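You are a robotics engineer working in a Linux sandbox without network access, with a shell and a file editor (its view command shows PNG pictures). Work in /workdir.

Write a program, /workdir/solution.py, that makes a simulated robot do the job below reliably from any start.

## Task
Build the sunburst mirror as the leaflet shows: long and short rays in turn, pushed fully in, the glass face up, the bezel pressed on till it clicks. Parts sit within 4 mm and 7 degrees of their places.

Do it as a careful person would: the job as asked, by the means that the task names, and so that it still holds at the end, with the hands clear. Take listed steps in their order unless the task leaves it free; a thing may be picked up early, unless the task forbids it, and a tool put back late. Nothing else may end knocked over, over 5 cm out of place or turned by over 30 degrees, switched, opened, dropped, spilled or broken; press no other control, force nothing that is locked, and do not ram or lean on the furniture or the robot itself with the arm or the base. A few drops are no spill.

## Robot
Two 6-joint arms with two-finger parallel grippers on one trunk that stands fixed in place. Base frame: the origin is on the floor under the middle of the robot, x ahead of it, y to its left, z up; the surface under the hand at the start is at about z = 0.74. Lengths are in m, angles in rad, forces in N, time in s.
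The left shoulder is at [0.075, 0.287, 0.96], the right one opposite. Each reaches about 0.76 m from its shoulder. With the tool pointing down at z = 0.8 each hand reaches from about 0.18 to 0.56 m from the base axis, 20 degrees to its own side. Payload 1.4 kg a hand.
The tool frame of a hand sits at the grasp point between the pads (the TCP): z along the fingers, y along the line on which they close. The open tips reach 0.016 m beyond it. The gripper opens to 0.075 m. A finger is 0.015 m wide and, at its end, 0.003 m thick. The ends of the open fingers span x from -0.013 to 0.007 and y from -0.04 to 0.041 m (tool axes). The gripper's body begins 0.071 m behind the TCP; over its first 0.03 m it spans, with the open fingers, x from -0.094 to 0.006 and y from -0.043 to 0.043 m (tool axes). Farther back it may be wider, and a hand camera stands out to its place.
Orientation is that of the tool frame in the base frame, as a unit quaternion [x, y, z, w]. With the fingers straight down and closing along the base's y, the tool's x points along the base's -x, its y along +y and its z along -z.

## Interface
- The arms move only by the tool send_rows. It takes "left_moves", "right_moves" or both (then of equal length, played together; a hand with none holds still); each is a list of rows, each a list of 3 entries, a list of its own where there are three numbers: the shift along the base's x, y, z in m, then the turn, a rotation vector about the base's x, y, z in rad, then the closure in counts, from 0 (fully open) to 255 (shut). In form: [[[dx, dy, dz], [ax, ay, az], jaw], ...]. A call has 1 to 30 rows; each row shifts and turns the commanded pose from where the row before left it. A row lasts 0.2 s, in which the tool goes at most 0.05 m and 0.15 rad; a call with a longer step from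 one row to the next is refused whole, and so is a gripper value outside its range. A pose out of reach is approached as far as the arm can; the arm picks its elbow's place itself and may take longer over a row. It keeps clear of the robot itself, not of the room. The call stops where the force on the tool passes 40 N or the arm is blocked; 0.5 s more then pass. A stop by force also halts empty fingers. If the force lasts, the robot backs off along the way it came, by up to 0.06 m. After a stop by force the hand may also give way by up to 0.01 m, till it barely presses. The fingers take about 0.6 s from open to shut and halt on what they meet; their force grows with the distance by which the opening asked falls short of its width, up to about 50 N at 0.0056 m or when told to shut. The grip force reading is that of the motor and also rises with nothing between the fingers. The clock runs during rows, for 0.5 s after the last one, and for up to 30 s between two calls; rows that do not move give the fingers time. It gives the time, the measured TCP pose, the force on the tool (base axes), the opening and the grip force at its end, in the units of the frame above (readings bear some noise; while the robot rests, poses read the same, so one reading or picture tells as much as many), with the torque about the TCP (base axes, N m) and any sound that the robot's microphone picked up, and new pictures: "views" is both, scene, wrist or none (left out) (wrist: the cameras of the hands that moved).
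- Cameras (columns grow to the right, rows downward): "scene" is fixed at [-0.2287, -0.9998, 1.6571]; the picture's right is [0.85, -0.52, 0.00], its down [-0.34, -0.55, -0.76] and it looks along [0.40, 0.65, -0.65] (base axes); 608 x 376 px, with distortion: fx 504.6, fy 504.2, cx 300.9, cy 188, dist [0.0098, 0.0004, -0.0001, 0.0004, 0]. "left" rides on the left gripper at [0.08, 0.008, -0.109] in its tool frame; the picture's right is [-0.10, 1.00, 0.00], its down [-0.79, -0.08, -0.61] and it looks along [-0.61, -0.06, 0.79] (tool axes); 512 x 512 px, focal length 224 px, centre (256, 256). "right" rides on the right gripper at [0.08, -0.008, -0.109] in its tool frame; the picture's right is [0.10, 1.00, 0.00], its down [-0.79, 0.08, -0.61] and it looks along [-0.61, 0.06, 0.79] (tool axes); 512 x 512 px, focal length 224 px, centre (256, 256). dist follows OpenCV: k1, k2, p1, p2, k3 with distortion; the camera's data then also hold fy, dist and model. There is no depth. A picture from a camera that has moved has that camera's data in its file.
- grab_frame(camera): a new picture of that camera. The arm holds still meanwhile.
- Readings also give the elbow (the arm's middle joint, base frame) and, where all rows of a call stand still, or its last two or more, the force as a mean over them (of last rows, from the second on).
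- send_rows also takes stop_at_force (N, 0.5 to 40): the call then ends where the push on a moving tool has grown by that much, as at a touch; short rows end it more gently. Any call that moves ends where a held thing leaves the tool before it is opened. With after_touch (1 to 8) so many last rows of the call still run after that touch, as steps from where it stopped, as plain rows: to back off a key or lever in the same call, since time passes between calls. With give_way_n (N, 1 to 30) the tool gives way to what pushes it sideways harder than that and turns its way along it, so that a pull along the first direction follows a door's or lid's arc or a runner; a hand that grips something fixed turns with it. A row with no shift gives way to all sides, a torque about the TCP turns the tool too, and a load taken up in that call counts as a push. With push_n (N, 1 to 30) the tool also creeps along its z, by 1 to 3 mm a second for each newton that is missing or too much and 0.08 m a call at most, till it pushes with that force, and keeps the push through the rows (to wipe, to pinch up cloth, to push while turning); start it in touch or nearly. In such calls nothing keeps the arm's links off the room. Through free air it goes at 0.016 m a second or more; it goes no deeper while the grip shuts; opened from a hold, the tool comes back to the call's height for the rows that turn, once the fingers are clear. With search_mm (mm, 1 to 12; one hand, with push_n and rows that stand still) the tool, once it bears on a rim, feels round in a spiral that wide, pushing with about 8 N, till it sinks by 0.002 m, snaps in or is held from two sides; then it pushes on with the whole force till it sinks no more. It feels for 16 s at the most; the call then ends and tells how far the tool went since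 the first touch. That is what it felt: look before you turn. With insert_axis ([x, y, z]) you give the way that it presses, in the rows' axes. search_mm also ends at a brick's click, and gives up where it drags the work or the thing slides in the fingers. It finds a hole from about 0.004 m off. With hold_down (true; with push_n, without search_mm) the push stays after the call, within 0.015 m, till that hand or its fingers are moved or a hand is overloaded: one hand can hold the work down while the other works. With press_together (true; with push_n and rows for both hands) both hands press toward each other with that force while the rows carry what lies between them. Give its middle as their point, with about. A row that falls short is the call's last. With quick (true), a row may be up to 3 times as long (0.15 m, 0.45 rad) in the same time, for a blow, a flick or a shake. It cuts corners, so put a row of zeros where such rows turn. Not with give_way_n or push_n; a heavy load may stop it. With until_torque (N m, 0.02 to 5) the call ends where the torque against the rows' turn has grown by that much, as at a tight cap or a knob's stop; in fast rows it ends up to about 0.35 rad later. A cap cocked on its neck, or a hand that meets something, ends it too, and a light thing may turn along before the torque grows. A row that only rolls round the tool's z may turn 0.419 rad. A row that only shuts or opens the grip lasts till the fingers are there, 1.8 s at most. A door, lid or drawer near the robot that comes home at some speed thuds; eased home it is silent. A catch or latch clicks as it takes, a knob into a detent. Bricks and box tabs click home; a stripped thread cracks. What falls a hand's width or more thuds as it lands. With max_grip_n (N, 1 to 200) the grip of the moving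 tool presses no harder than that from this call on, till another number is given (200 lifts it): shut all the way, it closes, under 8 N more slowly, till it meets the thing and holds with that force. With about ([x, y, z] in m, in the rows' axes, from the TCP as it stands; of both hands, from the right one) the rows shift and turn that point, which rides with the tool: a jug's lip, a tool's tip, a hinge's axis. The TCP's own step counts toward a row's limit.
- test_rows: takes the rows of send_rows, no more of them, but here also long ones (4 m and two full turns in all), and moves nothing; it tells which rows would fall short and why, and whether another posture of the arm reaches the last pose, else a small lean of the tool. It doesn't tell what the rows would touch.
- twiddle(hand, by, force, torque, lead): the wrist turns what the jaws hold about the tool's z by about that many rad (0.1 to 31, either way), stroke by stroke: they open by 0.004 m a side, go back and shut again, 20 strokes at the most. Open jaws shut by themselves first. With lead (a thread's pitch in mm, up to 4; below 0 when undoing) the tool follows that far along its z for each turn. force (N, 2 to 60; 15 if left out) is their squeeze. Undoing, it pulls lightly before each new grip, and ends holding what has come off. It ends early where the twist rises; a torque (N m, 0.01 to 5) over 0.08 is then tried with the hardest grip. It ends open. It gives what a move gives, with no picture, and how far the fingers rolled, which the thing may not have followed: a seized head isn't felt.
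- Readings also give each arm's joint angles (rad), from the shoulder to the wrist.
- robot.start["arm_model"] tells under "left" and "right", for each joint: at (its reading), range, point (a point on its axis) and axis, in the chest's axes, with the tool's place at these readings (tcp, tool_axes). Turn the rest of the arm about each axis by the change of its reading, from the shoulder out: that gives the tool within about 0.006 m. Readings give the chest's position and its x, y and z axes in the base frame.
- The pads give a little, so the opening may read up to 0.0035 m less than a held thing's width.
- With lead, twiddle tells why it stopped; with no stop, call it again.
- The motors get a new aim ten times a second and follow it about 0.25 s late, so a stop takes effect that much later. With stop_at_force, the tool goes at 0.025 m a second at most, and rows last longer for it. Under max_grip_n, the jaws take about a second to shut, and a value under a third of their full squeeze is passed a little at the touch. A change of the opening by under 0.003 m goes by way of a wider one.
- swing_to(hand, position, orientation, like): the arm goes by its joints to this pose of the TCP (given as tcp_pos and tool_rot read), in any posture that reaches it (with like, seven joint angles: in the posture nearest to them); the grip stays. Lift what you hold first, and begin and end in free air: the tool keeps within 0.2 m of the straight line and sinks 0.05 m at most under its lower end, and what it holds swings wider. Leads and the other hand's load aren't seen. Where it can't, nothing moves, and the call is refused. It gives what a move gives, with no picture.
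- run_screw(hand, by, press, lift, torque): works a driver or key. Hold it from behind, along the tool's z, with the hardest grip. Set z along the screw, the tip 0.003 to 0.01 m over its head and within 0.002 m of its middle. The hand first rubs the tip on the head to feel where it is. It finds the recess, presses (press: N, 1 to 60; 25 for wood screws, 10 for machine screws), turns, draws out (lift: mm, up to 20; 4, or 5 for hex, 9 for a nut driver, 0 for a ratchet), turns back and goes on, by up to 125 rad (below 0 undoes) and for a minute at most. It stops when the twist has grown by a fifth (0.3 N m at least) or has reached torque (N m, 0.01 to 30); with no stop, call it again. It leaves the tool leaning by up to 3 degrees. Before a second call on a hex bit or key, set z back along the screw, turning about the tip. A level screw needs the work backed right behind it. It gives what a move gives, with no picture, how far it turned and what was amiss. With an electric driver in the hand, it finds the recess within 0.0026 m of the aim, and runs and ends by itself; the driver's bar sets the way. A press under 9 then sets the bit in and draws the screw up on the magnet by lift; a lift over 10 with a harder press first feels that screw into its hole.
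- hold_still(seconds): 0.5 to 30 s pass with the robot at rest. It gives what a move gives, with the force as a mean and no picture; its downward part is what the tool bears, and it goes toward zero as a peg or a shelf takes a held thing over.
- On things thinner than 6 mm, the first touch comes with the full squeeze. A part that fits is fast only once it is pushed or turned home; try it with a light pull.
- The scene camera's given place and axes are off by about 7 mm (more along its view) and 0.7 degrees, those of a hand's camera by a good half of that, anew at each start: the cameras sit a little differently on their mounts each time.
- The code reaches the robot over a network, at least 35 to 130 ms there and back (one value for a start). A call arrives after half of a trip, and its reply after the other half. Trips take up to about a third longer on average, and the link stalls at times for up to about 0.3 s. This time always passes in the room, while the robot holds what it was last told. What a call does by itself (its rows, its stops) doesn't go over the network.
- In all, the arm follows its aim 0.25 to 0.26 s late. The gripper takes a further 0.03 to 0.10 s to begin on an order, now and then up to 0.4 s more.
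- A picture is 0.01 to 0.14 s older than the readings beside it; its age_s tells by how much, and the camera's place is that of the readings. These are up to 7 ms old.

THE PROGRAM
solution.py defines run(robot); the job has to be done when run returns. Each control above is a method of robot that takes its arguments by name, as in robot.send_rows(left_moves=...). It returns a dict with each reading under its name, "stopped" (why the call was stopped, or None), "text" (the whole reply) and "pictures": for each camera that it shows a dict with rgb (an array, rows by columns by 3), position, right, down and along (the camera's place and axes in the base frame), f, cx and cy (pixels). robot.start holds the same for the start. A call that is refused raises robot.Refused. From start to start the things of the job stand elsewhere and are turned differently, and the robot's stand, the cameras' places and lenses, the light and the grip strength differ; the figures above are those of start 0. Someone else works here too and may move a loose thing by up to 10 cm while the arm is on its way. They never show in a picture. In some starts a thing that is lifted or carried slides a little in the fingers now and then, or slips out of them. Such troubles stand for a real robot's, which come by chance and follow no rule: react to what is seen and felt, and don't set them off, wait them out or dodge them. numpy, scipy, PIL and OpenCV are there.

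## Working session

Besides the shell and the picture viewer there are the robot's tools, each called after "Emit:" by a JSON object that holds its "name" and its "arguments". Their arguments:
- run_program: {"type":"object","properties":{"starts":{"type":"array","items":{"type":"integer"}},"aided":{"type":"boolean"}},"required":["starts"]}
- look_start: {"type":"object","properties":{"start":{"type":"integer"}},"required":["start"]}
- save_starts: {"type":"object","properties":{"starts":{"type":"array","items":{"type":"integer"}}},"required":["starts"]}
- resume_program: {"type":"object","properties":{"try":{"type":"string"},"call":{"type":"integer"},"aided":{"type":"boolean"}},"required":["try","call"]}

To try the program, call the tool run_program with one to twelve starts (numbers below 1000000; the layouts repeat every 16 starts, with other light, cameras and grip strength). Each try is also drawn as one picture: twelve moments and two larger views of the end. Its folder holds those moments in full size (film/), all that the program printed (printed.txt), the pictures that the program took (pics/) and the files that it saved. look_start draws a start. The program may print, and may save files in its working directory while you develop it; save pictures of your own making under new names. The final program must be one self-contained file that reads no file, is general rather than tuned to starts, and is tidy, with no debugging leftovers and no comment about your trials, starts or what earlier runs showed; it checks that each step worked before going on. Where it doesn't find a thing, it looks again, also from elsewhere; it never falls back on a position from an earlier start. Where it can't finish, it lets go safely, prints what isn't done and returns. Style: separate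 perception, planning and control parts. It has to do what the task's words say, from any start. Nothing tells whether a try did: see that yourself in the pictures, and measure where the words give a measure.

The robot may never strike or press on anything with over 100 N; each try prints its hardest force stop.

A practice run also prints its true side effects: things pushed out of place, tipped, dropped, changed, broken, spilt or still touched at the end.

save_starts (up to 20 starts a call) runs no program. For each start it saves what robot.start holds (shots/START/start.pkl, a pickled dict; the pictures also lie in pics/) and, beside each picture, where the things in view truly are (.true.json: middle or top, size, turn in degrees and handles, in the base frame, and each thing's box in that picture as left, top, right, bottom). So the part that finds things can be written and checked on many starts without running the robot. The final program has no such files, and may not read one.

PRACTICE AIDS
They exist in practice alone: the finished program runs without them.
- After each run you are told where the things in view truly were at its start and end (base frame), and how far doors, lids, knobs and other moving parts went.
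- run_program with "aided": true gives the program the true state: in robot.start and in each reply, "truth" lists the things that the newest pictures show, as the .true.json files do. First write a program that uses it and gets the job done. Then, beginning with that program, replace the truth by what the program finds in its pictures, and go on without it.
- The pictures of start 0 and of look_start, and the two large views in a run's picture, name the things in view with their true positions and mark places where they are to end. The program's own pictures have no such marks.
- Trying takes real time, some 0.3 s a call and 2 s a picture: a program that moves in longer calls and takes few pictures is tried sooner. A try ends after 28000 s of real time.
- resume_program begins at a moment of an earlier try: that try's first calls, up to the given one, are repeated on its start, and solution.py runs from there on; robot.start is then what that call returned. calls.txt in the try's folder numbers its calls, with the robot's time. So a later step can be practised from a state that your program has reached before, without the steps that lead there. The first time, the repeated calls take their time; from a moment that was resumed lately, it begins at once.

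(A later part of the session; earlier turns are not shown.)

```bash
cd /workdir; cat src/p1_perception.py | head -520
```

```text
# ======================================================================================
# Perception
# ======================================================================================

def _tapered(*sections):
    """A convex solid along x, from sections (x, half width, half height)."""
    return np.array([(x, a * y, b * z) for x, y, z in sections for a in (1, -1) for b in (1, -1)])


def _turned(*rings):
    """A convex solid about z, from rings (radius, z)."""
    return np.array([(*radius * heading(angle), z) for radius, z in rings for angle in np.arange(90) * np.pi / 45])


def _blade(kind):
    side, top = RAY_WIDTH / 2, RAY_THICKNESS / 2 - 0.0002
    return _tapered((0.0004, side, top), (0.55 * BLADE[kind], side, top), (BLADE[kind], 0.0012, top))


def finger_solids(opening):
    return [np.array([(x, sign * (opening / 2 + 0.0003 + y), z) for z, near, far, thickness in pair
                      for x in (near, far) for y in (0, thickness)])
            for sign in (1, -1) for pair in (FINGER[:2], FINGER[1:])]


TENON_SOLID = _tapered((0.0004, 0.005, 0.004), (0.002 - TENON, 0.005, 0.004), (-TENON, 0.003, 0.002))
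SOLIDS = {
    "long": [_blade("long"), TENON_SOLID],
    "short": [_blade("short"), TENON_SOLID],
    "hub": [_turned((HUB_RADIUS, 0), (HUB_RADIUS, HUB_TOP))],
    "mirror": [_turned((MIRROR_RADIUS, 0), (MIRROR_RADIUS, MIRROR_TOP))],
    "bezel": [_turned((BEZEL_RADIUS, 0), (BEZEL_RADIUS, 0.021), (BEZEL_BORE, BEZEL_TOP))],
}

# How far a fit may move a pose: shift along and turn about x, y and z.
FIXED = np.zeros(6)
SLIDING = np.array([0.1, 0.1, 0, 0, 0, 0.5])
SLIPPING = np.array([0.005, 0.002, 0.0005, 0.005, 0.02, 0.03])
BLUR_SPREAD = 0.3  # px by which a camera may show the thin rays fatter or leaner


@dataclass(eq=False)
class Part:
    kind: str
    pose: np.ndarray
    solids: list = None
    shown: float = 0.0  # share of its outline that was in plain view in the last fit
    support: float = 0.0  # share of that which lay on an edge of its colour

    def __post_init__(self):
        self.solids = self.solids or SOLIDS[self.kind]

    @classmethod
    def lying(cls, kind, middle, yaw=0.0):
        if kind in BLADE:
            return cls(kind, level_pose(middle - heading(yaw) * (BLADE[kind] - TENON) / 2, RAY_THICKNESS / 2, yaw))
        return cls(kind, level_pose(middle, 0, yaw))

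    @property
    def centre(self):
        return transform(self.pose, ((BLADE[self.kind] - TENON) / 2 if self.kind in BLADE else 0, 0, 0))

    @property
    def xy(self):
        return self.centre[:2]

    @property
    def yaw(self):
        return yaw_of(self.pose)

    def coincides(self, other):
        return self.kind == other.kind and length(self.xy - other.xy) < 0.022

    def footprint(self, poses=None):
        """Discs (x, y, height of the top, radius) that cover the part, here or at other poses."""
        poses = self.pose if poses is None else poses
        if self.kind in BLADE:
            spine = np.linspace(0.005 - TENON, BLADE[self.kind] - 0.005, 10)
            tops, radius = np.array([(x, 0, RAY_THICKNESS / 2) for x in spine]), RAY_WIDTH / 2
        else:
            radius, _, top = self.solids[0].max(axis=0)
            tops = np.array([(0, 0, top)])
        discs = transform(poses, tops)
        return np.concatenate([discs, np.full(discs.shape[:-1] + (1,), radius)], axis=-1)


def sample(image, pixels):
    """Interpolated values of a picture at pixel positions."""
    grid = np.atleast_3d(pixels).astype(np.float32) if pixels.ndim == 3 else pixels[None].astype(np.float32)
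    values = cv2.remap(image, grid, None, cv2.INTER_LINEAR, borderMode=cv2.BORDER_CONSTANT)
    return values if pixels.ndim == 3 else values[0]


def table_tint(pictures):
    """The colour of the table, which fills most of the bright half of these pictures."""
    pixels = np.concatenate([picture["rgb"][:230:3, ::3].reshape(-1, 3) for picture in pictures]) + 4.0
    bright = pixels[pixels[:, 1] > np.median(pixels[:, 1])]
    return np.median(bright / bright[:, 1:2], axis=0).astype(np.float32)


class View:
    """One picture of a hand's camera, sorted by colour. `mount` is the camera's pose in the hand."""

    def __init__(self, picture, hand, mount, tint, opening):
        self.camera, self.mount, self.focal = hand @ mount, mount, picture["f"]
        self.middle = np.array([picture["cx"], picture["cy"]]) - 0.5
        self.rgb = (picture["rgb"].astype(np.float32) + 4) / tint
        self.open = np.zeros(self.rgb.shape[:2], np.float32)
        self.open[3:345, 3:-3] = 1
        self.open[self.silhouette(Part("fingers", hand, finger_solids(opening)), 3)] = 0
        self._sort_colours()

    def _sort_colours(self):
        smooth = cv2.GaussianBlur(self.rgb, (0, 0), 0.7)
        red, blue = np.log(smooth[..., 0] / smooth[..., 1]), np.log(smooth[..., 2] / smooth[..., 1])
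        plain = (np.abs(red) < 0.06) & (np.abs(blue) < 0.07)
        exposure = np.percentile(smooth[..., 1][plain & (self.open > 0)], 75)
        self.rgb /= exposure
        self.light = smooth[..., 1] / exposure
        glare = (self.light > 1.22) | ((self.light > 0.8) & (blue - red > 0.2))
        blaze = self.light > 1.35
        gold, teal = (ndimage.binary_dilation(ndimage.binary_dilation(paint, iterations=8, mask=glare), iterations=40, mask=blaze)
                      for paint in ((blue < -0.22) & (red + blue < -0.18), (red < -0.24) & (blue < 0.4)))
        gold, teal = gold | (blaze & ~teal), teal | (blaze & ~gold)
        sheen = (red > 0.015) & (red + 0.6 * blue > 0.09) & (self.light > 0.33)
        self.masks = {
            "table": plain & (self.light > 0.4), "long": gold, "bezel": gold, "short": teal,
            "hub": ((red > 0.08) | sheen) & (self.light < 0.78) & ~gold,
            "mirror": ((blue - red > 0.09) | ((self.light < 0.3) & (red < 0.04)) | (self.light > 1.22)) & (red > -0.24) & ~gold,
            "fingers": self.rgb.mean(axis=2) < 0.45,
        }

    @property
    def hand(self):
        return self.camera @ inverse(self.mount)

    def project(self, points):
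        local = (points - self.camera[:3, 3]) @ self.camera[:3, :3]
        return local[..., :2] / np.maximum(local[..., 2:], 0.01) * self.focal + self.middle

    def ground(self, pixels, height):
        """Where the lines of sight through these pixels are at a height above the table."""
        lines = np.c_[(pixels - self.middle) / self.focal, np.ones(len(pixels))] @ self.camera[:3, :3].T
        drop = TABLE_Z + height - self.camera[2, 3]
        return self.camera[:2, 3] + lines[:, :2] * drop / np.minimum(lines[:, 2:], -0.01)

    def silhouette(self, part, margin=0):
        image = np.zeros(self.open.shape, np.uint8)
        for solid in part.solids:
            hull = cv2.convexHull(np.rint(self.project(transform(part.pose, solid))).astype(np.int32))
            cv2.fillConvexPoly(image, hull, 1)
            cv2.polylines(image, [hull], True, 1, 2 * margin + 1)
        return image > 0

    def outline(self, part):
        """Points along the part's outline, with the outward direction in the picture at each."""
        points, normals, hulls = [], [], []
        for solid in part.solids:
            corners = transform(part.pose, solid)
            corners = corners[cv2.convexHull(self.project(corners).astype(np.float32), returnPoints=False)[:, 0]]
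            pixels = self.project(corners)
            sides = np.roll(pixels, -1, axis=0) - pixels
            outward = sides[:, ::-1] * (1, -1) / (length(sides)[:, None] + 1e-9)
            travelled = np.r_[0, np.cumsum(np.minimum(length(sides), 300))]
            places = np.interp(np.arange(0, travelled[-1], 2.0), travelled, np.arange(len(travelled)))
            index, share = places.astype(int), places[:, None] % 1
            points.append(corners[index] * (1 - share) + np.roll(corners, -1, axis=0)[index] * share)
            normals.append(outward[index])
            hulls.append((outward, np.sum(outward * pixels, axis=1)))
        points, normals = np.concatenate(points), np.concatenate(normals)
        beyond = self.project(points) + 1.5 * normals
        free = np.all([(beyond @ outward.T - offsets).max(axis=1) > 0 for outward, offsets in hulls], axis=0)
        return points[free], normals[free]

    def edges(self, part, reach):
        """Outline points that have an edge of the part's colour within reach (px), their outward
        directions and the distances to those edges. Also rates how well the part sits."""
        points, normals = self.outline(part)
        part.shown = part.support = 0.0
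        if not len(points):
            return points, normals, np.zeros(0)
        steps = np.arange(-reach - 4, reach + 4.1, 0.5)
        lines = self.project(points)[:, None] + normals[:, None] * steps[:, None]
        inside = sample(self.masks[part.kind].astype(np.float32), lines)
        fall = ndimage.correlate1d(inside, np.r_[np.ones(5), 0, -np.ones(5)] / 5, axis=1)
        best = np.argmax((fall - 0.2 * np.abs(steps) / reach)[:, 8:-8], axis=1)[:, None] + 8
        change = length(np.gradient(sample(self.rgb, lines), axis=1)) ** 2
        near = best + np.arange(-3, 4)
        weights = np.take_along_axis(change, near, 1) + 1e-9
        offsets = np.sum(weights * steps[near], axis=1) / weights.sum(axis=1)
        clear = sample(self.open, lines) > 0.5
        shown = clear[:, len(steps) // 2]
        found = np.take_along_axis((fall > 0.65) & clear, best, 1)[:, 0] & shown
        part.shown = shown.mean()
        part.support = np.sum(found / (1 + (offsets / 1.5) ** 4)) / max(shown.sum(), 10)
        return points[found], normals[found], offsets[found]

    def fit(self, parts, spread=SLIDING, camera_spread=FIXED, reaches=(6, 3, 2)):
        """Moves the parts (in their own axes) and the camera (in base axes), within their
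        spreads, until the outlines lie on the edges in the picture."""
        camera, starts = self.camera, [part.pose for part in parts]
        spreads = [spread * (1, 1, 1, 1, 1, part.kind in BLADE) for part in parts]
        scales = np.concatenate([camera_spread, *spreads, [BLUR_SPREAD]])
        total = np.zeros(len(scales))
        for reach in reaches:
            rows, offsets = [np.zeros((0, len(scales)))], [np.zeros(0)]
            for number, part in enumerate(parts, 1):
                points, normals, offset = self.edges(part, reach)
                slope = np.stack([np.sum((self.project(points + 1e-5 * axis) - self.project(points)) * normals, axis=1)
                                  for axis in np.eye(3)], axis=1) / 1e-5
                row = np.zeros((len(points), len(scales)))
                row[:, :6] = -np.c_[slope, np.cross(points - self.camera[:3, 3], slope)]
                axes, lever = part.pose[:3, :3], points - part.pose[:3, 3]
                row[:, 6 * number:6 * number + 6] = np.c_[slope @ axes, np.cross(lever, slope) @ axes]
                row[:, -1] = part.kind in BLADE
                rows.append(row * scales)
                offsets.append(offset)
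            rows, offsets = np.concatenate(rows), np.concatenate(offsets)
            step = np.zeros(len(scales))
            for tolerance in reach * np.array([1, 0.5, 0.25, 0.25]):
                weighted = rows.T / (1 + ((offsets - rows @ step) / tolerance) ** 2)
                step = np.linalg.solve(weighted @ rows + np.eye(len(scales)), weighted @ offsets - total)
            total += step
            twists = (total * scales)[:-1].reshape(-1, 6)
            self.camera = twisted(camera, twists[0])
            for part, start, twist in zip(parts, starts, twists[1:]):
                part.pose = start @ pose(twist[:3], twist[3:])
        for part in parts:
            self.edges(part, 3)

    def on_table(self, part):
        """The share of the part's surroundings that shows bare table."""
        points, normals = self.outline(part)
        around = self.project(points) + 4 * normals
        shown = sample(self.open, around)
        return np.sum(shown * sample(self.masks["table"].astype(np.float32), around)) / max(shown.sum(), 1)

    def without(self, parts):
        """The same view with these parts blanked out."""
        view = copy(self)
        for part in parts:
            view.open = view.open * ~self.silhouette(part, 2)
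        return view

    def lacks(self, part):
        """Whether the picture shows the whole place of a part, and nothing of its colour there."""
        place = self.silhouette(part, 6)
        return place.any() and self.open[place].min() > 0 and self.masks[part.kind][place].mean() < 0.03

    def bare(self, parts):
        """The one stretch of the picture that shows nothing but the table and these parts."""
        calm = self.masks["table"] & (ndimage.gaussian_gradient_magnitude(np.log(self.light), 0.8) < 0.025)
        for part in parts:
            calm |= self.silhouette(part, 6)
        patches, _ = ndimage.label(ndimage.binary_opening(calm & (self.open > 0), iterations=2))
        largest = patches == np.argmax(np.bincount(patches.ravel(), minlength=2)[1:]) + 1
        return cv2.morphologyEx(largest.astype(np.float32), cv2.MORPH_CLOSE, np.ones((13, 13))) * self.open


def _blobs(view, kind):
    """The rim pixels of each patch of a part's colour."""
    mask = (view.masks[kind] & (view.open > 0)).astype(np.uint8)
    mask = cv2.morphologyEx(mask, cv2.MORPH_OPEN, np.ones((3, 3) if kind in BLADE else (5, 5)))
    contours, _ = cv2.findContours(mask, cv2.RETR_EXTERNAL, cv2.CHAIN_APPROX_NONE)
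    return [contour[:, 0].astype(float) for contour in contours if len(contour) > 30]


def _ray_guesses(view, kind, rim):
    points = view.ground(rim, RAY_THICKNESS / 2)
    axes = np.linalg.eigh(np.cov(points.T))[1][:, ::-1]
    spans = points @ axes
    middle, size = axes @ (spans.max(axis=0) + spans.min(axis=0)) / 2, np.ptp(spans, axis=0)
    if not 0.7 < size[0] / (BLADE[kind] + TENON) < 1.6 or size[1] > 0.055:
        return []
    yaw = np.arctan2(axes[1, 0], axes[0, 0])
    return [Part.lying(kind, middle, yaw), Part.lying(kind, middle, yaw + np.pi)]


def _disc_guesses(view, kind, rim):
    radius, height = SOLIDS[kind][0][:, 0].max(), SOLIDS[kind][0][:, 2].mean()
    rim = rim[sample(cv2.erode(view.open, np.ones((5, 5))), rim) > 0.5]
    points = view.ground(rim, height)
    if len(points) < 30 or not 1.4 < np.ptp(points, axis=0).max() / radius < 3.4:
        return []
    middle = points.mean(axis=0)
    for _ in range(30):
        spokes = points - middle
        misses = length(spokes) - radius
        middle = middle + np.average(spokes * (misses / length(spokes))[:, None], 0, 1 / (1 + (misses / 0.01) ** 2))
    return [Part.lying(kind, middle)]


def _well_rounded(view, disc):
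    """Whether enough of a disc's rim shows to tell where it is."""
    spokes = view.edges(disc, 3)[0][:, :2] - disc.xy
    spokes /= length(spokes)[:, None]
    return len(spokes) > 30 and np.linalg.eigvalsh(spokes.T @ spokes)[0] > 0.09 * len(spokes)


def find_parts(view, least_support=0.75, kinds=tuple(SOLIDS)):
    """The parts that lie on the table in plain view, near enough to be measured."""
    found, eye = [], view.camera[:3, 3]
    for kind in kinds:
        for rim in _blobs(view, kind):
            guesses = (_ray_guesses if kind in BLADE else _disc_guesses)(view, kind, rim)
            if not guesses or length(guesses[0].centre - eye) > np.clip(2.4 * (eye[2] - TABLE_Z), 0.26, 0.52):
                continue
            height = guesses[0].centre[2] - TABLE_Z
            for guess in guesses:
                view.fit([guess], SLIDING + (0, 0, 0.002, 0, 0, 0), reaches=(8, 4, 2) if kind in BLADE else (16, 8, 4, 2))
            part = max(guesses, key=lambda guess: guess.support)
            if part.support > least_support and part.shown > (0.9 if kind in BLADE else 0.5) and view.on_table(part) > 0.45:
                found.append(Part.lying(kind, view.ground(view.project(part.centre[None]), height)[0], part.yaw))
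    return found


def levelling(height, tilt):
    """The spread for a camera whose height and tilt are to be found from what lies on the table."""
    return np.array([0, 0, height, tilt, tilt, 0])


def level_roughly(view):
    """Levels the view of an arm whose errors are not yet known, and returns the parts in it."""
    view.fit(find_parts(view, 0.4), SLIDING, levelling(0.02, 0.06), (8, 6, 4, 2))
    found = find_parts(view)
    view.fit(found, SLIDING, levelling(0.01, 0.03))
    return found


def find_mount(pictures, mount, tint):
    """The camera's true pose in the hand, from the outline of the open fingers."""
    even = [picture["rgb"] * (150 / np.percentile(picture["rgb"][:230], 75)) for picture in pictures]
    view = View(dict(pictures[0], rgb=np.max(even, axis=0)), np.eye(4), mount, tint, FULL_OPENING)
    view.open[:] = 0
    view.open[200:335] = 1
    fingers = Part("fingers", np.eye(4), finger_solids(FULL_OPENING))
    view.fit([fingers], FIXED, np.repeat([0.008, 0.008], 3), reaches=(24, 16, 10, 6, 3, 2, 2))
    if fingers.support < 0.5:
        raise Failure("a camera does not show its fingers")
    return view.camera


HUB_ANGLES = np.arange(720) * np.pi / 360


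def _round_the_hub(view, hub, radii, heights):
    """The pixels of circles about the hub's axis."""
    circles = [np.c_[radius * heading(HUB_ANGLES).T, np.full(len(HUB_ANGLES), z)] for radius, z in np.broadcast(radii, heights)]
    return view.project(transform(hub.pose, circles))


def _peak(scores):
    """The angle and height of the highest of these scores, one for each step of HUB_ANGLES."""
    best = np.argmax(scores)
    before, at, after = scores.take([best - 1, best, best + 1], mode="wrap")
    return (best + 0.5 * (before - after) / min(before - 2 * at + after, -1e-9)) * HUB_ANGLES[1], at


def socket_turn(view, hub):
    """How far the dark sockets in the hub's side are turned from its pose, and how plain they are."""
    eye = transform(inverse(hub.pose), view.camera[:3, 3])
    facing = (eye[:2] @ heading(HUB_ANGLES) - HUB_RADIUS) / length(eye)
    pixels = _round_the_hub(view, hub, HUB_RADIUS, SOCKET_Z + np.array([-0.002, 0, 0.002]))
    shade = np.log(sample(view.light, pixels).mean(axis=0) + 0.03)
    wood = sample(view.open, pixels).min(axis=0) * (facing > 0.2) * (shade < -0.6)
    rise = ndimage.gaussian_filter1d(shade, 1.5, order=1, mode="wrap") * ndimage.minimum_filter1d(wood, 9, mode="wrap")
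    half = round(SOCKET_WIDTH / 2 / HUB_RADIUS / HUB_ANGLES[1])
    both_walls = np.sqrt(np.maximum(np.roll(rise, -half), 0) * np.maximum(-np.roll(rise, half), 0))
    turn, plainness = _peak((both_walls * facing).reshape(SOCKETS, -1).sum(axis=0))
    return wrap(turn, SOCKET_STEP), plainness


class Grain:
    """The stripes of the wood on the hub's top. They tell its turn where no socket shows."""

    RADII = np.r_[0.012:0.025:0.002, 0.039:0.0615:0.001]

    def __init__(self):
        self.stripes = np.zeros((len(self.RADII), len(HUB_ANGLES)))
        self.seen = np.zeros_like(self.stripes)

    def _read(self, view, hub):
        pixels = _round_the_hub(view, hub, self.RADII, HUB_TOP)
        tones = np.log(np.maximum(sample(view.rgb, pixels) @ (1, 0, -0.5), 0.02))
        woods = sample(view.masks["hub"] * view.open, pixels)
        stripes, seen = [], []
        for radius, tone, wood in zip(self.RADII, tones, woods):
            width = 0.002 / radius / HUB_ANGLES[1]
            seen.append(ndimage.gaussian_filter1d(wood, 1.5 * width, mode="wrap") > 0.97)
            stripes.append(np.clip(width * ndimage.gaussian_filter1d(tone, width, order=1, mode="wrap"), -0.15, 0.15))
        return np.array(stripes) * seen, np.array(seen, float)

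    def axis(self, view, hub):
        """The direction of the stripes, from the hub's x."""
        energy = np.sum(self._read(view, hub)[0] ** 2, axis=0)
        return np.angle(energy @ np.exp(2j * HUB_ANGLES)) / 2

    def learn(self, view, hub):
        stripes, seen = self._read(view, hub)
        self.stripes += stripes
        self.seen += seen

    def turn(self, view, hub):
        """How far the grain is turned from the hub's pose, and how well it matches there.
        The stripes look much alike, so a large turn has to match all the better."""
        def matched(now, known):
            return np.fft.irfft(np.sum(np.fft.rfft(now) * np.fft.rfft(known).conj(), axis=0))

        stripes, seen = self._read(view, hub)
        known = self.stripes / np.maximum(self.seen, 1)
        strength = (matched(stripes ** 2, self.seen > 0) + 0.3) * (matched(seen, known ** 2) + 0.3)
        turn, likeness = _peak(matched(stripes, known) / np.sqrt(strength) - np.clip(np.abs(wrap(HUB_ANGLES)) - 0.1, 0, 0.25))
        return wrap(turn), likeness


def calibrate(shots):
    """Finds the errors of the arms with which all pictures agree on where the parts lie.
    Each shot is (chain, joint angles, levelled view, parts found in it)."""
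    chains = list({id(chain): chain for chain, *_ in shots}.values())
    shots = [shot for shot in shots if shot[3]]
    parts = [part for *_, found in shots for part in found]
    in_camera = [transform(inverse(view.camera), [part.centre for part in found]) for *_, view, found in shots]
    alike = np.triu([[a.kind == b.kind and abs(wrap(a.yaw - b.yaw, np.pi)) < 0.35 for a in parts] for b in parts], 1)
    doubt = 0.001 + 0.02 * length(np.concatenate(in_camera)) ** 2
    scatter = np.array([0.003, 0.002, 0.002, 0.004, 0.004, 0.002])
    split = len(chains) * len(Chain.ERROR_SPREAD)

    def places(values):
        for chain, errors in zip(chains, values[:split].reshape(len(chains), -1)):
            chain.errors = errors * Chain.ERROR_SPREAD
        spots, stretches = [], []
        for (chain, angles, view, found), points, slack in zip(shots, in_camera, values[split:].reshape(-1, 6)):
            camera = chain.forward(angles + slack * scatter) @ view.mount
            lines = points @ camera[:3, :3].T
            stretch = ([part.centre[2] for part in found] - camera[2, 3]) / np.minimum(lines[:, 2], -0.02)
            spots.append(camera[:2, 3] + lines[:, :2] * stretch[:, None])
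            stretches.append(stretch - 1)
        return np.concatenate(spots), np.concatenate(stretches)

    def misfit(values):
        spots, stretches = places(values)
        gaps = (spots[first] - spots[second]) / np.hypot(doubt[first], doubt[second])[:, None]
        return np.r_[np.arcsinh(gaps.ravel()), np.arcsinh(stretches / 0.015), values]

    values, spots = np.zeros(split + 6 * len(shots)), np.array([part.xy for part in parts])
    for gate in (0.05, 0.025, 0.015):
        first, second = np.nonzero(alike & (length(spots[:, None] - spots) < gate))
        values = least_squares(misfit, values, max_nfev=15).x
        spots = places(values)[0]
    for part, spot in zip(parts, spots):
        part.pose = pose((*(spot - part.xy), 0)) @ part.pose
    for (chain, angles, view, _), slack in zip(shots, values[split:].reshape(-1, 6)):
        view.camera = chain.forward(angles + slack * scatter) @ view.mount


class FreeSpace:
    """A map of where the table was seen to be free: at its surface, and up to OVERHEAD above it."""

    CELL, OVERHEAD = 0.005, 0.055
    LEAFLET_LEAN, LEAFLET_DEPTH = 0.4, 0.12

    def __init__(self):
        self.cells = np.stack(np.mgrid[0:0.9:self.CELL, -0.85:0.85:self.CELL], axis=-1)
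        self.free = np.zeros((2,) + self.cells.shape[:2], bool)
        self.front = self.back = self.distances = None

    def add(self, view, parts):
        bare = view.bare(parts)
        near = length(self.cells - view.camera[:2, 3]) < 1.8 * (view.camera[2, 3] - TABLE_Z)
        for free, height in zip(self.free, (0, self.OVERHEAD)):
            points = np.dstack([self.cells, np.full(near.shape, TABLE_Z + height)])
            free |= near & (sample(bare, view.project(points)) > 0.5)
        self.front = self.cells[np.argmax(self.free[0].sum(axis=1) > 20), 0, 0]
        farthest = (self.free[0] * self.cells[..., 0]).max(axis=0)
        self.back = np.percentile(farthest[np.abs(self.cells[0, :, 1]) < 0.5], 35)
        off_table = self.cells[..., 0] < self.front + 0.06
        surface, overhead = (ndimage.binary_closing(free | off_table, iterations=2) | off_table for free in self.free)
        self.distances = [self.CELL * (ndimage.distance_transform_edt(free) - ndimage.distance_transform_edt(~free))
                          for free in (surface, surface & overhead)]

    def clearance(self, xy, overhead=False):
        """The distance from each place to the nearest thing that is no part of the job."""
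        index = np.moveaxis((xy - self.cells[0, 0]) / self.CELL, -1, 0)
        return ndimage.map_coordinates(self.distances[overhead], index, order=1, mode="nearest")

    def before_wall(self, points):
        """How far each point stays before the wall and the leaflets that lean on it."""
        return self.back + np.minimum(self.LEAFLET_LEAN * (points[..., 2] - TABLE_Z), self.LEAFLET_DEPTH) - points[..., 0]


def socket_in_hub(number):
    return pose(turn=(0, 0, number * SOCKET_STEP)) @ pose((HUB_RADIUS, 0, SOCKET_Z))


def ray_kind(socket):
    return "short" if socket % 2 else "long"


class Scene:
    """What is known of the parts: the hub, what is fitted to it, and what still lies loose.
    A fitted part is filed under its place: the number of a socket, "mirror" or "bezel"."""

    COUNTS = {"hub": 1, "long": 6, "short": 6, "mirror": 1, "bezel": 1}
    DROOP = 0.03  # rad by which a ray hangs in its socket

    def __init__(self):
        self.hub, self.grain, self.space = None, Grain(), FreeSpace()
        self.loose, self.fitted, self.hub_lost = [], {}, False

    def assembly(self):
        return [self.hub, *self.fitted.values()] if self.hub else []

    def parts(self):
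        return self.loose + self.assembly()

    def missing(self):
        kinds = [part.kind for part in self.parts()]
        return self.hub_lost + sum(max(count - kinds.count(kind), 0) for kind, count in self.COUNTS.items())
```

```bash
cd /workdir; sed -n 520,700p src/p1_perception.py; cat src/p2_planning.py
```

```text
        return self.hub_lost + sum(max(count - kinds.count(kind), 0) for kind, count in self.COUNTS.items())

    def socket(self, number):
        return self.hub.pose @ socket_in_hub(number)

    def gap(self, ray, number):
        """How far a ray's shoulder stands off a socket."""
        return (inverse(self.socket(number)) @ ray.pose)[0, 3]

    def rays(self):
        """The numbers of the sockets that are filled."""
        return [number for number in range(SOCKETS) if number in self.fitted]

    def _seated(self, number, gap):
        """A ray as it hangs in a socket, where only its blade shows."""
        kind = ray_kind(number)
        return Part(kind, self.socket(number) @ pose((gap, 0, 0), (0, self.DROOP, 0)), SOLIDS[kind][:1])

    def attach(self, part, place):
        self.loose = [other for other in self.loose if other is not part]
        if part.kind in BLADE:
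            self.fitted[place] = self._seated(place, max(self.gap(part, place), 0))
        else:
            self.fitted[place] = Part(part.kind, level_pose(self.hub.xy, HUB_TOP, part.yaw))

    def detach(self, part):
        if part not in self.loose:
            self.fitted = {place: other for place, other in self.fitted.items() if other is not part}
            self.loose.append(part)

    def place_hub(self, new):
        change = new @ inverse(self.hub.pose)
        for part in self.fitted.values():
            part.pose = change @ part.pose
        self.hub.pose = new

    def note(self, found, close):
        """Enters a part that was seen. Only a close look overrules what is known."""
        known = list(filter(found.coincides, self.parts()))
        if known:
            part = min(known, key=lambda part: length(part.xy - found.xy))
            if close and part in self.loose:
                part.pose = found.pose if part.kind in BLADE else level_pose(found.xy, 0, part.yaw)
            return part
        if found.kind == "hub":
            self.hub = self.hub or found
        elif self._may_be_loose(found):
            self.loose.append(found)
        return found

    def _may_be_loose(self, found):
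        """Whether a part seen on the table can be other than one that is fitted."""
        if sum(part.kind == found.kind for part in self.fitted.values()) == self.COUNTS[found.kind]:
            return False
        discs = found.footprint()
        return not self.fitted or np.min(length(discs[:, :2] - self.hub.xy) - discs[:, 3]) > HUB_RADIUS - 0.011

    def doubt(self, part):
        """Counts a part as missing until it is seen again."""
        self.hub_lost |= part in self.assembly()[:1]
        self.loose = [other for other in self.loose if other is not part]

    def _follow_hub(self, view, camera_spread):
        """Finds the hub near its last place, or else anywhere in the picture."""
        elsewhere = [guess.xy for rim in _blobs(view, "hub") for guess in _disc_guesses(view, "hub", rim)]
        for xy in [self.hub.xy] + elsewhere:
            hub = Part.lying("hub", xy, self.hub.yaw)
            if length(hub.centre - view.camera[:3, 3]) > 0.42:
                continue
            view.fit([hub], SLIDING, reaches=(24, 12, 6))
            stayed = length(hub.xy - self.hub.xy) < 0.015
            clear = view.without(self.fitted.values() if stayed else [])
            clear.fit([hub], SLIDING, camera_spread)
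            if hub.support > 0.4 and _well_rounded(clear, hub):
                turn, likeness = self.grain.turn(clear, hub)
                if likeness > 0.5 or stayed and hub.support > 0.6:
                    trust = 3 * np.clip((likeness - 0.45) / 0.3, 0, 1.3) ** 2
                    self.place_hub(hub.pose @ pose(turn=(0, 0, turn * (trust > 0))))
                    clear.open = view.open
                    turns = self._turns_of_rays(clear.without([hub]))
                    self.place_hub(self.hub.pose @ pose(turn=(0, 0, sum(turns) / (len(turns) + trust + 0.1))))
                    return True
        return False

    def _turns_of_rays(self, view):
        """How far the hub is turned from its pose, by each fitted ray that shows large and clear."""
        turns = []
        for number in self.rays():
            socket = self.socket(number)
            ray = self._seated(number, self.gap(self.fitted[number], number))
            view.fit([ray], np.array([0.001, 0.005, 0.0003, 0, 0.005, 0.03]), reaches=(12, 6, 3, 2))
            turn = transform(inverse(socket) @ ray.pose, (-TENON / 2, 0, 0))[1] / (HUB_RADIUS - TENON / 2)
            if len(view.edges(ray, 3)[0]) > 60 and ray.support > 0.6 and abs(turn) < 0.12:
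                turns.append(turn)
        return turns

    def _follow_loose(self, view, found, held):
        """Finds again the known parts that are near but touch or hide behind something."""
        followed = []
        for part in self.loose:
            if part is held or length(part.centre - view.camera[:3, 3]) > 0.26 or any(map(part.coincides, found)):
                continue
            guess = Part(part.kind, part.pose)
            clear = view.without(other for other in self.parts() if other is not part and length(other.xy - part.xy) < 0.12)
            clear.fit([guess], SLIDING, reaches=(12, 6, 3, 2))
            if guess.shown > 0.5 and guess.support > 0.75 and length(guess.xy - part.xy) < 0.012:
                followed.append(guess)
        return followed

    def observe(self, view, camera_spread, held=None):
        """Levels the view, brings the parts that it shows up to date and returns them."""
        clear = view.without([held] if held else [])
        seen = self.assembly() if self.hub and self._follow_hub(clear, camera_spread) else []
        clear = clear.without(self.fitted.values())
        found = find_parts(clear, 0.55, [kind for kind in SOLIDS if kind != "hub" or not self.hub])
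        hubs = [Part("hub", self.hub.pose)] if seen else []
        clear.fit(found + hubs, SLIDING, camera_spread)
        view.camera = clear.camera
        for hub in hubs:
            self.place_hub(hub.pose)
            self.hub_lost = False
        found = [part for part in found if part.support > 0.7]
        found += self._follow_loose(clear, found, held)
        seen += [self.note(part, length(part.centre - view.camera[:3, 3]) < 0.3) for part in found]
        self.loose = [part for part in self.loose if part in seen or not clear.lacks(part)]
        return seen

    def measure_rays(self, view):
        """The gaps of the fitted rays that are in plain view, by socket. Sockets seen to be empty are freed."""
        gaps, view = {}, view.without(part for part in self.assembly() if part.kind not in BLADE)
        for number in self.rays():
            guesses = [self._seated(number, gap) for gap in (0, 0.008, 0.016)]
            for guess in guesses:
                view.fit([guess], np.array([0.01, 0.0003, 0, 0, 0, 0.03]))
            ray = max(guesses, key=lambda guess: guess.support)
            point = view.project(transform(ray.pose, [(BLADE[ray.kind], 0, 0)]))
            if ray.shown > 0.6 and ray.support > 0.6 and sample(view.open, point)[0] > 0.9:
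                self.fitted[number].pose, gaps[number] = ray.pose, self.gap(ray, number)
            elif view.lacks(self._seated(number, 0.025)):
                del self.fitted[number]
        return gaps


# ======================================================================================
# Planning
# ======================================================================================

HOVER = 0.055  # height of the fingertips between two places
TRUNK_FRONT, TRUNK_TOP = 0.16, -0.085  # the plate that bears the arms, from the chest
FEED_ANGLE = np.radians(62)  # from here, on its own side, an arm feeds a ray by its first joint alone

OPENING = {"long": 0.03, "short": 0.03, "hub": FULL_OPENING, "mirror": FULL_OPENING, "bezel": 0.044}
GRIP_WIDTH = {"long": 0.016, "short": 0.016, "hub": 0.064, "mirror": 0.0565, "bezel": 0.021}
RAY_GRIP = pose((0.018, 0, -0.004))

# Stances of the left hand: x, y, height, yaw and forward lean in degrees.
REST = (0.27, 0.36, 0.17, 0, 0)
SURVEY = [(0.28, 0.14, 0.18, -15, 0), (0.39, 0.10, 0.17, -25, 20), (0.38, 0.16, 0.15, -95, 5),
          (0.39, 0.38, 0.17, 10, 20), (0.37, 0.36, 0.16, 85, 5), REST]
SEARCH = [(0.31, 0.44, 0.14, 55, 0), (0.41, 0.44, 0.13, 40, 10), (0.42, 0.26, 0.12, -5, 20),
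          (0.41, 0.10, 0.12, -45, 10), (0.32, 0.08, 0.14, -75, 0), (0.29, 0.26, 0.14, -60, 0), (0.3, 0.26, 0.14, 70, 0)]


def stance(sign, x, y, height, yaw, lean):
    return level_pose((x, sign * y), height, sign * np.radians(yaw)) @ pose(turn=(0, -np.radians(lean), 0))


def backed_off(hand, distance=HOVER):
    return hand @ pose((0, 0, distance))


def shortfall(value, wanted, scale):
    """A cost that grows as a value falls below what is wanted."""
    return (np.maximum(wanted - value, 0) / scale) ** 2


def _grasps(kind):
    """The ways to hold a part, as hand poses in its frame, and how much each is to be avoided."""
    turns = [pose(turn=(0, 0, angle)) for angle in np.arange(24) * np.pi / 12]
    if kind in BLADE:
        upright = [(pose((shift, 0, 0)) @ RAY_GRIP @ turns[half], 20 * abs(shift) + half / 40)
                   for shift in (0, -0.009, 0.007, 0.02) for half in (0, 12) if shift < 0.3 * BLADE[kind]]
    elif kind == "bezel":
        wall = (BEZEL_RADIUS + BEZEL_BORE) / 2
        upright = [(turn @ pose((-0.004, sign * wall, 0.016)), 0) for turn in turns for sign in (1, -1)]
    else:
        upright = [(raised(turn, HUB_TOP - 0.003 if kind == "hub" else 0.005), 0) for turn in turns]
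    leans = product(np.radians([0, 12, -12, 24, -24, -35]), np.radians([0, 10, -10, 20, -20, 30, -30] if kind in BLADE else [0]))
    hands, costs = [], []
    for (hand, cost), (pitch, roll) in product(upright, leans):
        if np.hypot(pitch, roll) < np.radians(40):
            hands.append(hand @ pose((0, 0, 0.002 * abs(pitch) + 0.004 * abs(roll)), (roll, 0, 0)) @ pose(turn=(0, pitch, 0)))
            costs.append(cost + abs(pitch) * (1 if kind in BLADE else 4) + 3 * abs(roll) + 8 * roll ** 2)
    return np.array(hands), np.array(costs)


GRASPS = {kind: _grasps(kind) for kind in SOLIDS}


def hand_points(opening):
    """Points on the fingers, the gripper's body and the camera."""
    points = [*product((-0.006, 0.094), (-0.043, 0.043), (0.087, 0.16)), *product((-0.1, -0.06), (-0.03, 0.03), (0.105, 0.16))]
    for z in (0, 0.008, 0.016, 0.028, 0.045, 0.062):
        near, far, thickness = (np.interp(z, FINGER[:, 0], column) for column in FINGER[:, 1:].T)
        points += product((near, (near + far) / 2, far), np.outer((1, -1), (opening / 2, opening / 2 + thickness)).flat, [z])
    return np.array(points)


WRIST_POINTS = np.array([WRIST_IN_HAND + (*0.05 * heading(angle), z) for angle in np.arange(6) for z in (0.2, 0.29)])


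def distance_to(discs, points):
    """The distance from each point to the nearest of the posts that stand on these discs."""
    least = np.ones(points.shape[:-1])
    for x, y, top, radius in discs:
        aside = np.hypot(points[..., 0] - x, points[..., 1] - y) - radius
        least = np.minimum(least, aside if points.shape[-1] == 2 else np.maximum(aside, points[..., 2] - top))
    return least


def straight_path(chain, start, hand, speed, pivot, corners):
    """Joint goals, one per row, that take the hand to a pose. Seen from above, the pivot goes
    straight; seen from the side, so does the lowest of the corners. Both ride on the hand."""
    end, room = chain.solve(hand)
    if room < -0.04:
        raise Failure(f"an arm cannot reach {hand[:3, 3].round(3).tolist()}")
    distance = max(length(hand[:3, 3] - chain.forward(start)[:3, 3]), 0.2 * np.abs(end - start)[3:].max())
    blend = np.linspace(start, end, int(distance / (speed * ROW_SECONDS)) + 2)
    hands = chain.forward(blend)
    places = np.c_[transform(hands, [pivot])[:, 0, :2], transform(hands, corners)[..., 2].min(axis=1)]
    hands[:, :3, 3] += np.linspace(places[0], places[-1], len(places)) - places
    path, room = chain.solve(hands)
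    return np.where(room[:, None] > -0.08, path, blend)[1:]


def motion_of(jacobian, hand, held):
    """How a frame that rides on the hand shifts and turns with each joint."""
    lever = (hand @ held - hand)[:3, 3]
    return np.r_[jacobian[:3] + np.cross(jacobian[3:].T, lever).T, jacobian[3:]]


def trimming_step(motion, miss, scatter):
    """The small joint step that best makes up for a miss. Every joint that moves adds its
    scatter, so as few as will do are used."""
    best, least = np.zeros(6), miss @ miss
    for moving in np.array(list(product((0, 1), repeat=6)))[1:]:
        step = np.linalg.lstsq(motion * moving, miss, rcond=None)[0] * moving
        left = np.sum((miss - motion @ step) ** 2) + np.sum((motion * moving * scatter) ** 2)
        if left < least and np.all(np.abs(step) >= moving * np.maximum(scatter, 0.002)):
            best, least = step, left
    return best


def feeling_paths(height):
    """Two stretches of places for a tenon's end, in the frame of its socket. It wags in a little
    too low and rises, the more so the harder it presses, since the wrist gives way downwards."""
    steps = np.arange(27)
    rise = np.interp(steps, (0, 1, 5, 12, 26), (0, 0.0003, 0.0005, 0.002, 0.0052))
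    return np.split(np.c_[0.001 - 0.0007 * steps, np.resize((0, 0.0007, 0, -0.0007), 27), height + rise], [13])


@dataclass
class Move:
    side: str
    grasp: np.ndarray
    target: np.ndarray
    cost: float


class Planner:
    """Chooses arms, grasps, places and routes."""

    def __init__(self, scene, chains, chest):
        self.scene, self.chains = scene, chains
        self.trunk = np.array([chest[0] + TRUNK_FRONT, chest[2] + TRUNK_TOP])
        self.spot = None
        self.misses = []  # hand poses at which a grasp went wrong

    def choose_spot(self):
        """Finds where between the arms there is room to build the sunburst."""
        space, places = self.scene.space, np.outer(np.arange(0.3, 0.46, 0.005), (1, 0))
        cost = (shortfall(space.clearance(places), 0.18, 0.01) + shortfall(places[:, 0] - space.front, 0.15, 0.03)
                + ((places[:, 0] - 0.36) / 0.05) ** 2)
        self.spot = places[np.argmin(cost)]

    def _obstacles(self, spared):
        return [disc for part in self.scene.parts() if part not in spared for disc in part.footprint()]

    def hand_cost(self, side, hands, opening, spared=()):
        """How awkward these poses are for a hand that may touch the spared parts; infinite if out of reach."""
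        chain, space = self.chains[side], self.scene.space
        angles, room = chain.solve(hands)
        fine = room > 0
        cost = np.full(len(hands), np.inf)
        if fine.any():
            room = np.minimum(room[fine], chain.solve(raised(hands[fine], HOVER))[1])
            points = transform(hands[fine], hand_points(opening))
            xy, height = points[..., :2], points[..., 2] - TABLE_Z
            to_trunk = (points[..., ::2] - self.trunk).max(axis=-1).min(axis=-1)
            to_overhang = np.where(np.abs(height - space.OVERHEAD) < 0.022, space.clearance(xy, True), 1).min(axis=-1)
            to_wall = space.before_wall(transform(hands[fine], WRIST_POINTS + (0, 0, HOVER))).min(axis=-1)
            cost[fine] = (shortfall(distance_to(self._obstacles(spared), points).min(axis=-1), 0.008, 0.003)
                          + shortfall((space.clearance(xy) + 0.3 * height).min(axis=-1), 0.025, 0.015)
                          + shortfall(to_overhang, 0.02, 0.03) + shortfall(to_trunk, 0.03, 0.01)
                          + shortfall(room, 0.12, 0.1) + 0.05 * angles[fine, 5] ** 2
                          + shortfall(to_wall, 0.03, 0.015)
                          + np.where((room > 0) & (to_trunk > 0.005) & (to_wall > 0), 0, np.inf))
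        return cost

    def best_pose(self, hands, opening, spared=(), sides=tuple(SIDES), bias=0):
        """The arm and the one of these hand poses that suit each other best."""
        costs = np.array([self.hand_cost(side, np.array(hands), opening, spared) + bias for side in sides])
        if not np.isfinite(costs.min()):
            raise Failure("no arm reaches the hub")
        side, index = np.unravel_index(np.argmin(costs), costs.shape)
        return sides[side], hands[index]

    def _like_misses(self, hands):
        """How much these hand poses resemble those at which a grasp went wrong."""
        scale = np.repeat((0.04, 0.35), 3)
        return sum(np.exp(-np.sum((twist_between(miss, hands) / scale) ** 2, axis=-1)) for miss in self.misses)

    def move(self, part, offers):
        """The best way to take a part to one of the poses on offer: for each arm, poses and their costs."""
        grasps, awkward = GRASPS[part.kind]
        opening, assembly = OPENING[part.kind], self.scene.assembly()
        best = Move(None, None, None, np.inf)
        for side, (targets, costs) in offers.items():
            hands = part.pose @ grasps
            taking = awkward + self._like_misses(hands) + self.hand_cost(side, hands, opening, assembly if part.kind == "hub" else [part])
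            chosen = np.argsort(taking)[:min(600 // len(targets), np.isfinite(taking).sum())]
            if len(chosen):
                ends = (np.array(targets)[:, None] @ grasps[chosen]).reshape(-1, 4, 4)
                putting = self.hand_cost(side, ends, opening, [part, *assembly]).reshape(len(targets), -1)
                total = taking[chosen] + putting + np.array(costs)[:, None]
                target, grasp = np.unravel_index(np.argmin(total), total.shape)
                if total.min() < best.cost:
                    best = Move(side, grasps[chosen[grasp]], targets[target], total.min())
        return best

    def parking_move(self, part):
        return self.move(part, dict.fromkeys(SIDES, self.parking(part)))

    def feeding_move(self, ray, favoured):
        """The best way to take a ray to the lane of one of the arms."""
        return self.move(ray, {side: ([lane(level_pose(self.spot, 0, sign * FEED_ANGLE) @ socket_in_hub(0))],
                                      [0.5 * (side != favoured)]) for side, sign in SIDES.items()})

    def next_ray(self, rays, side):
        """The ray that lies handiest for an arm."""
        return min(rays, key=lambda ray: length(ray.xy - self.spot - (0, 0.2 * SIDES[side]))
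                   + 0.2 * sum(length(miss[:2, 3] - ray.xy) < 0.04 for miss in self.misses))

    def _work_area(self):
        """Discs that cover the sunburst, the lanes for feeding it and the hub's way there."""
        sweep = HUB_RADIUS + BLADE["long"] + 0.008
        area = [(*self.spot, 0, sweep)] + [(*self.spot + 0.14 * heading(sign * FEED_ANGLE), 0, 0.045) for sign in (1, -1)]
        width = sweep if self.scene.fitted else HUB_RADIUS + 0.004
        if length(self.scene.hub.xy - self.spot) > 0.03:
            area += [(*place, 0, width) for place in np.linspace(self.scene.hub.xy, self.spot, 8)]
        return area

    def in_the_way(self):
        """The loose parts in the work area, the outermost first."""
        area = self._work_area()
        gaps = {part: np.min(distance_to(area, part.footprint()[:, :2]) - part.footprint()[:, 3]) for part in self.scene.loose}
        return sorted((part for part in gaps if gaps[part] < 0.006), key=gaps.get, reverse=True)

    def parking(self, part):
        """Free poses for a part outside the work area, with their costs."""
        space = self.scene.space
        places = np.mgrid[space.front + 0.04:0.56:0.02, -0.56:0.56:0.02].reshape(2, -1).T
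        yaws = part.yaw + np.radians([0, 45, -45, 90, -90] if part.kind in BLADE else [0, 60, -60])
        poses = np.repeat([Part.lying(part.kind, np.zeros(2), yaw).pose for yaw in yaws], len(places), axis=0)
        places = np.tile(places, (len(yaws), 1))
        poses[:, :2, 3] += places
        discs = part.footprint(poses)
        xy, radius = discs[..., :2], discs[0, 0, 3]
        reach = np.min([length(places - chain.shoulder) for chain in self.chains.values()], axis=0)
        cost = (shortfall(distance_to(self._obstacles([part]) + self._work_area(), xy).min(axis=1) - radius, 0.026, 0.007)
                + shortfall(space.clearance(xy, True).min(axis=1) - radius, 0.03, 0.015)
                + shortfall(xy[..., 0].min(axis=1) - radius - space.front, 0.04, 0.015)
                + shortfall(0.44, reach, 0.04) + shortfall(places[:, 0], 0.29, 0.04) + 4 * length(places - part.xy))
        best = np.argsort(cost)[:40]
        return poses[best], cost[best]

    def next_socket(self, kind, side):
        """The empty socket for this kind of ray that is nearest to an arm's lane, and the turn to there."""
        turns = {number: wrap(SIDES[side] * FEED_ANGLE - yaw_of(self.scene.socket(number)))
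                 for number in range(SOCKETS) if ray_kind(number) == kind and number not in self.scene.fitted}
        number = min(turns, key=lambda number: abs(turns[number]))
        return number, turns[number]

    def way_out(self, part):
        """The shift that takes a barely lifted part from under anything that may overhang it."""
        shifts = np.array([size * heading(angle) for size in (0, 0.02, 0.04, 0.06) for angle in np.arange(16) * np.pi / 8])
        discs = part.footprint()
        xy, radius = discs[:, :2] + shifts[:, None], discs[0, 3]
        tall = [disc for disc in self._obstacles([part]) if disc[2] > TABLE_Z + RAY_THICKNESS + 0.001]
        cost = (shortfall(self.scene.space.clearance(xy, True).min(axis=1) - radius, 0.035, 0.015)
                + shortfall(distance_to(tall, xy).min(axis=1) - radius, 0.006, 0.002) + 10 * length(shifts))
        return shifts[np.argmin(cost)]

    @property
    def hover(self):
        """The height at which a hand passes over all parts."""
        return HOVER + 0.03 * ("bezel" in self.scene.fitted)

    def route(self, start, goal):
        """Poses that lead from one place above the table to another, higher where clutter is near."""
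        line = np.linspace(start[:2, 3], goal[:2, 3], 20)
        cluttered = length(line[0] - line[-1]) > 0.06 and self.scene.space.clearance(line, True)[4:-4].min() < 0.04
        level = TABLE_Z + (0.1 if cluttered else self.hover)
        return [raised(hand, level - hand[2, 3]) for hand in (start, goal) if hand[2, 3] < level - 0.015] + [goal]


def lane(socket):
    """Where a ray lies on the table, ready for this socket."""
    return socket @ pose((TENON + 0.012, 0, RAY_THICKNESS / 2 - SOCKET_Z))


def viewpoint(target, azimuth, aside, height, lean, mount):
    """The hand pose whose camera is so far before and above a place on the table."""
    return level_pose(target - aside * heading(azimuth), height, azimuth) @ pose(turn=(0, -lean, 0)) @ pose(-mount[:3, 3])
```

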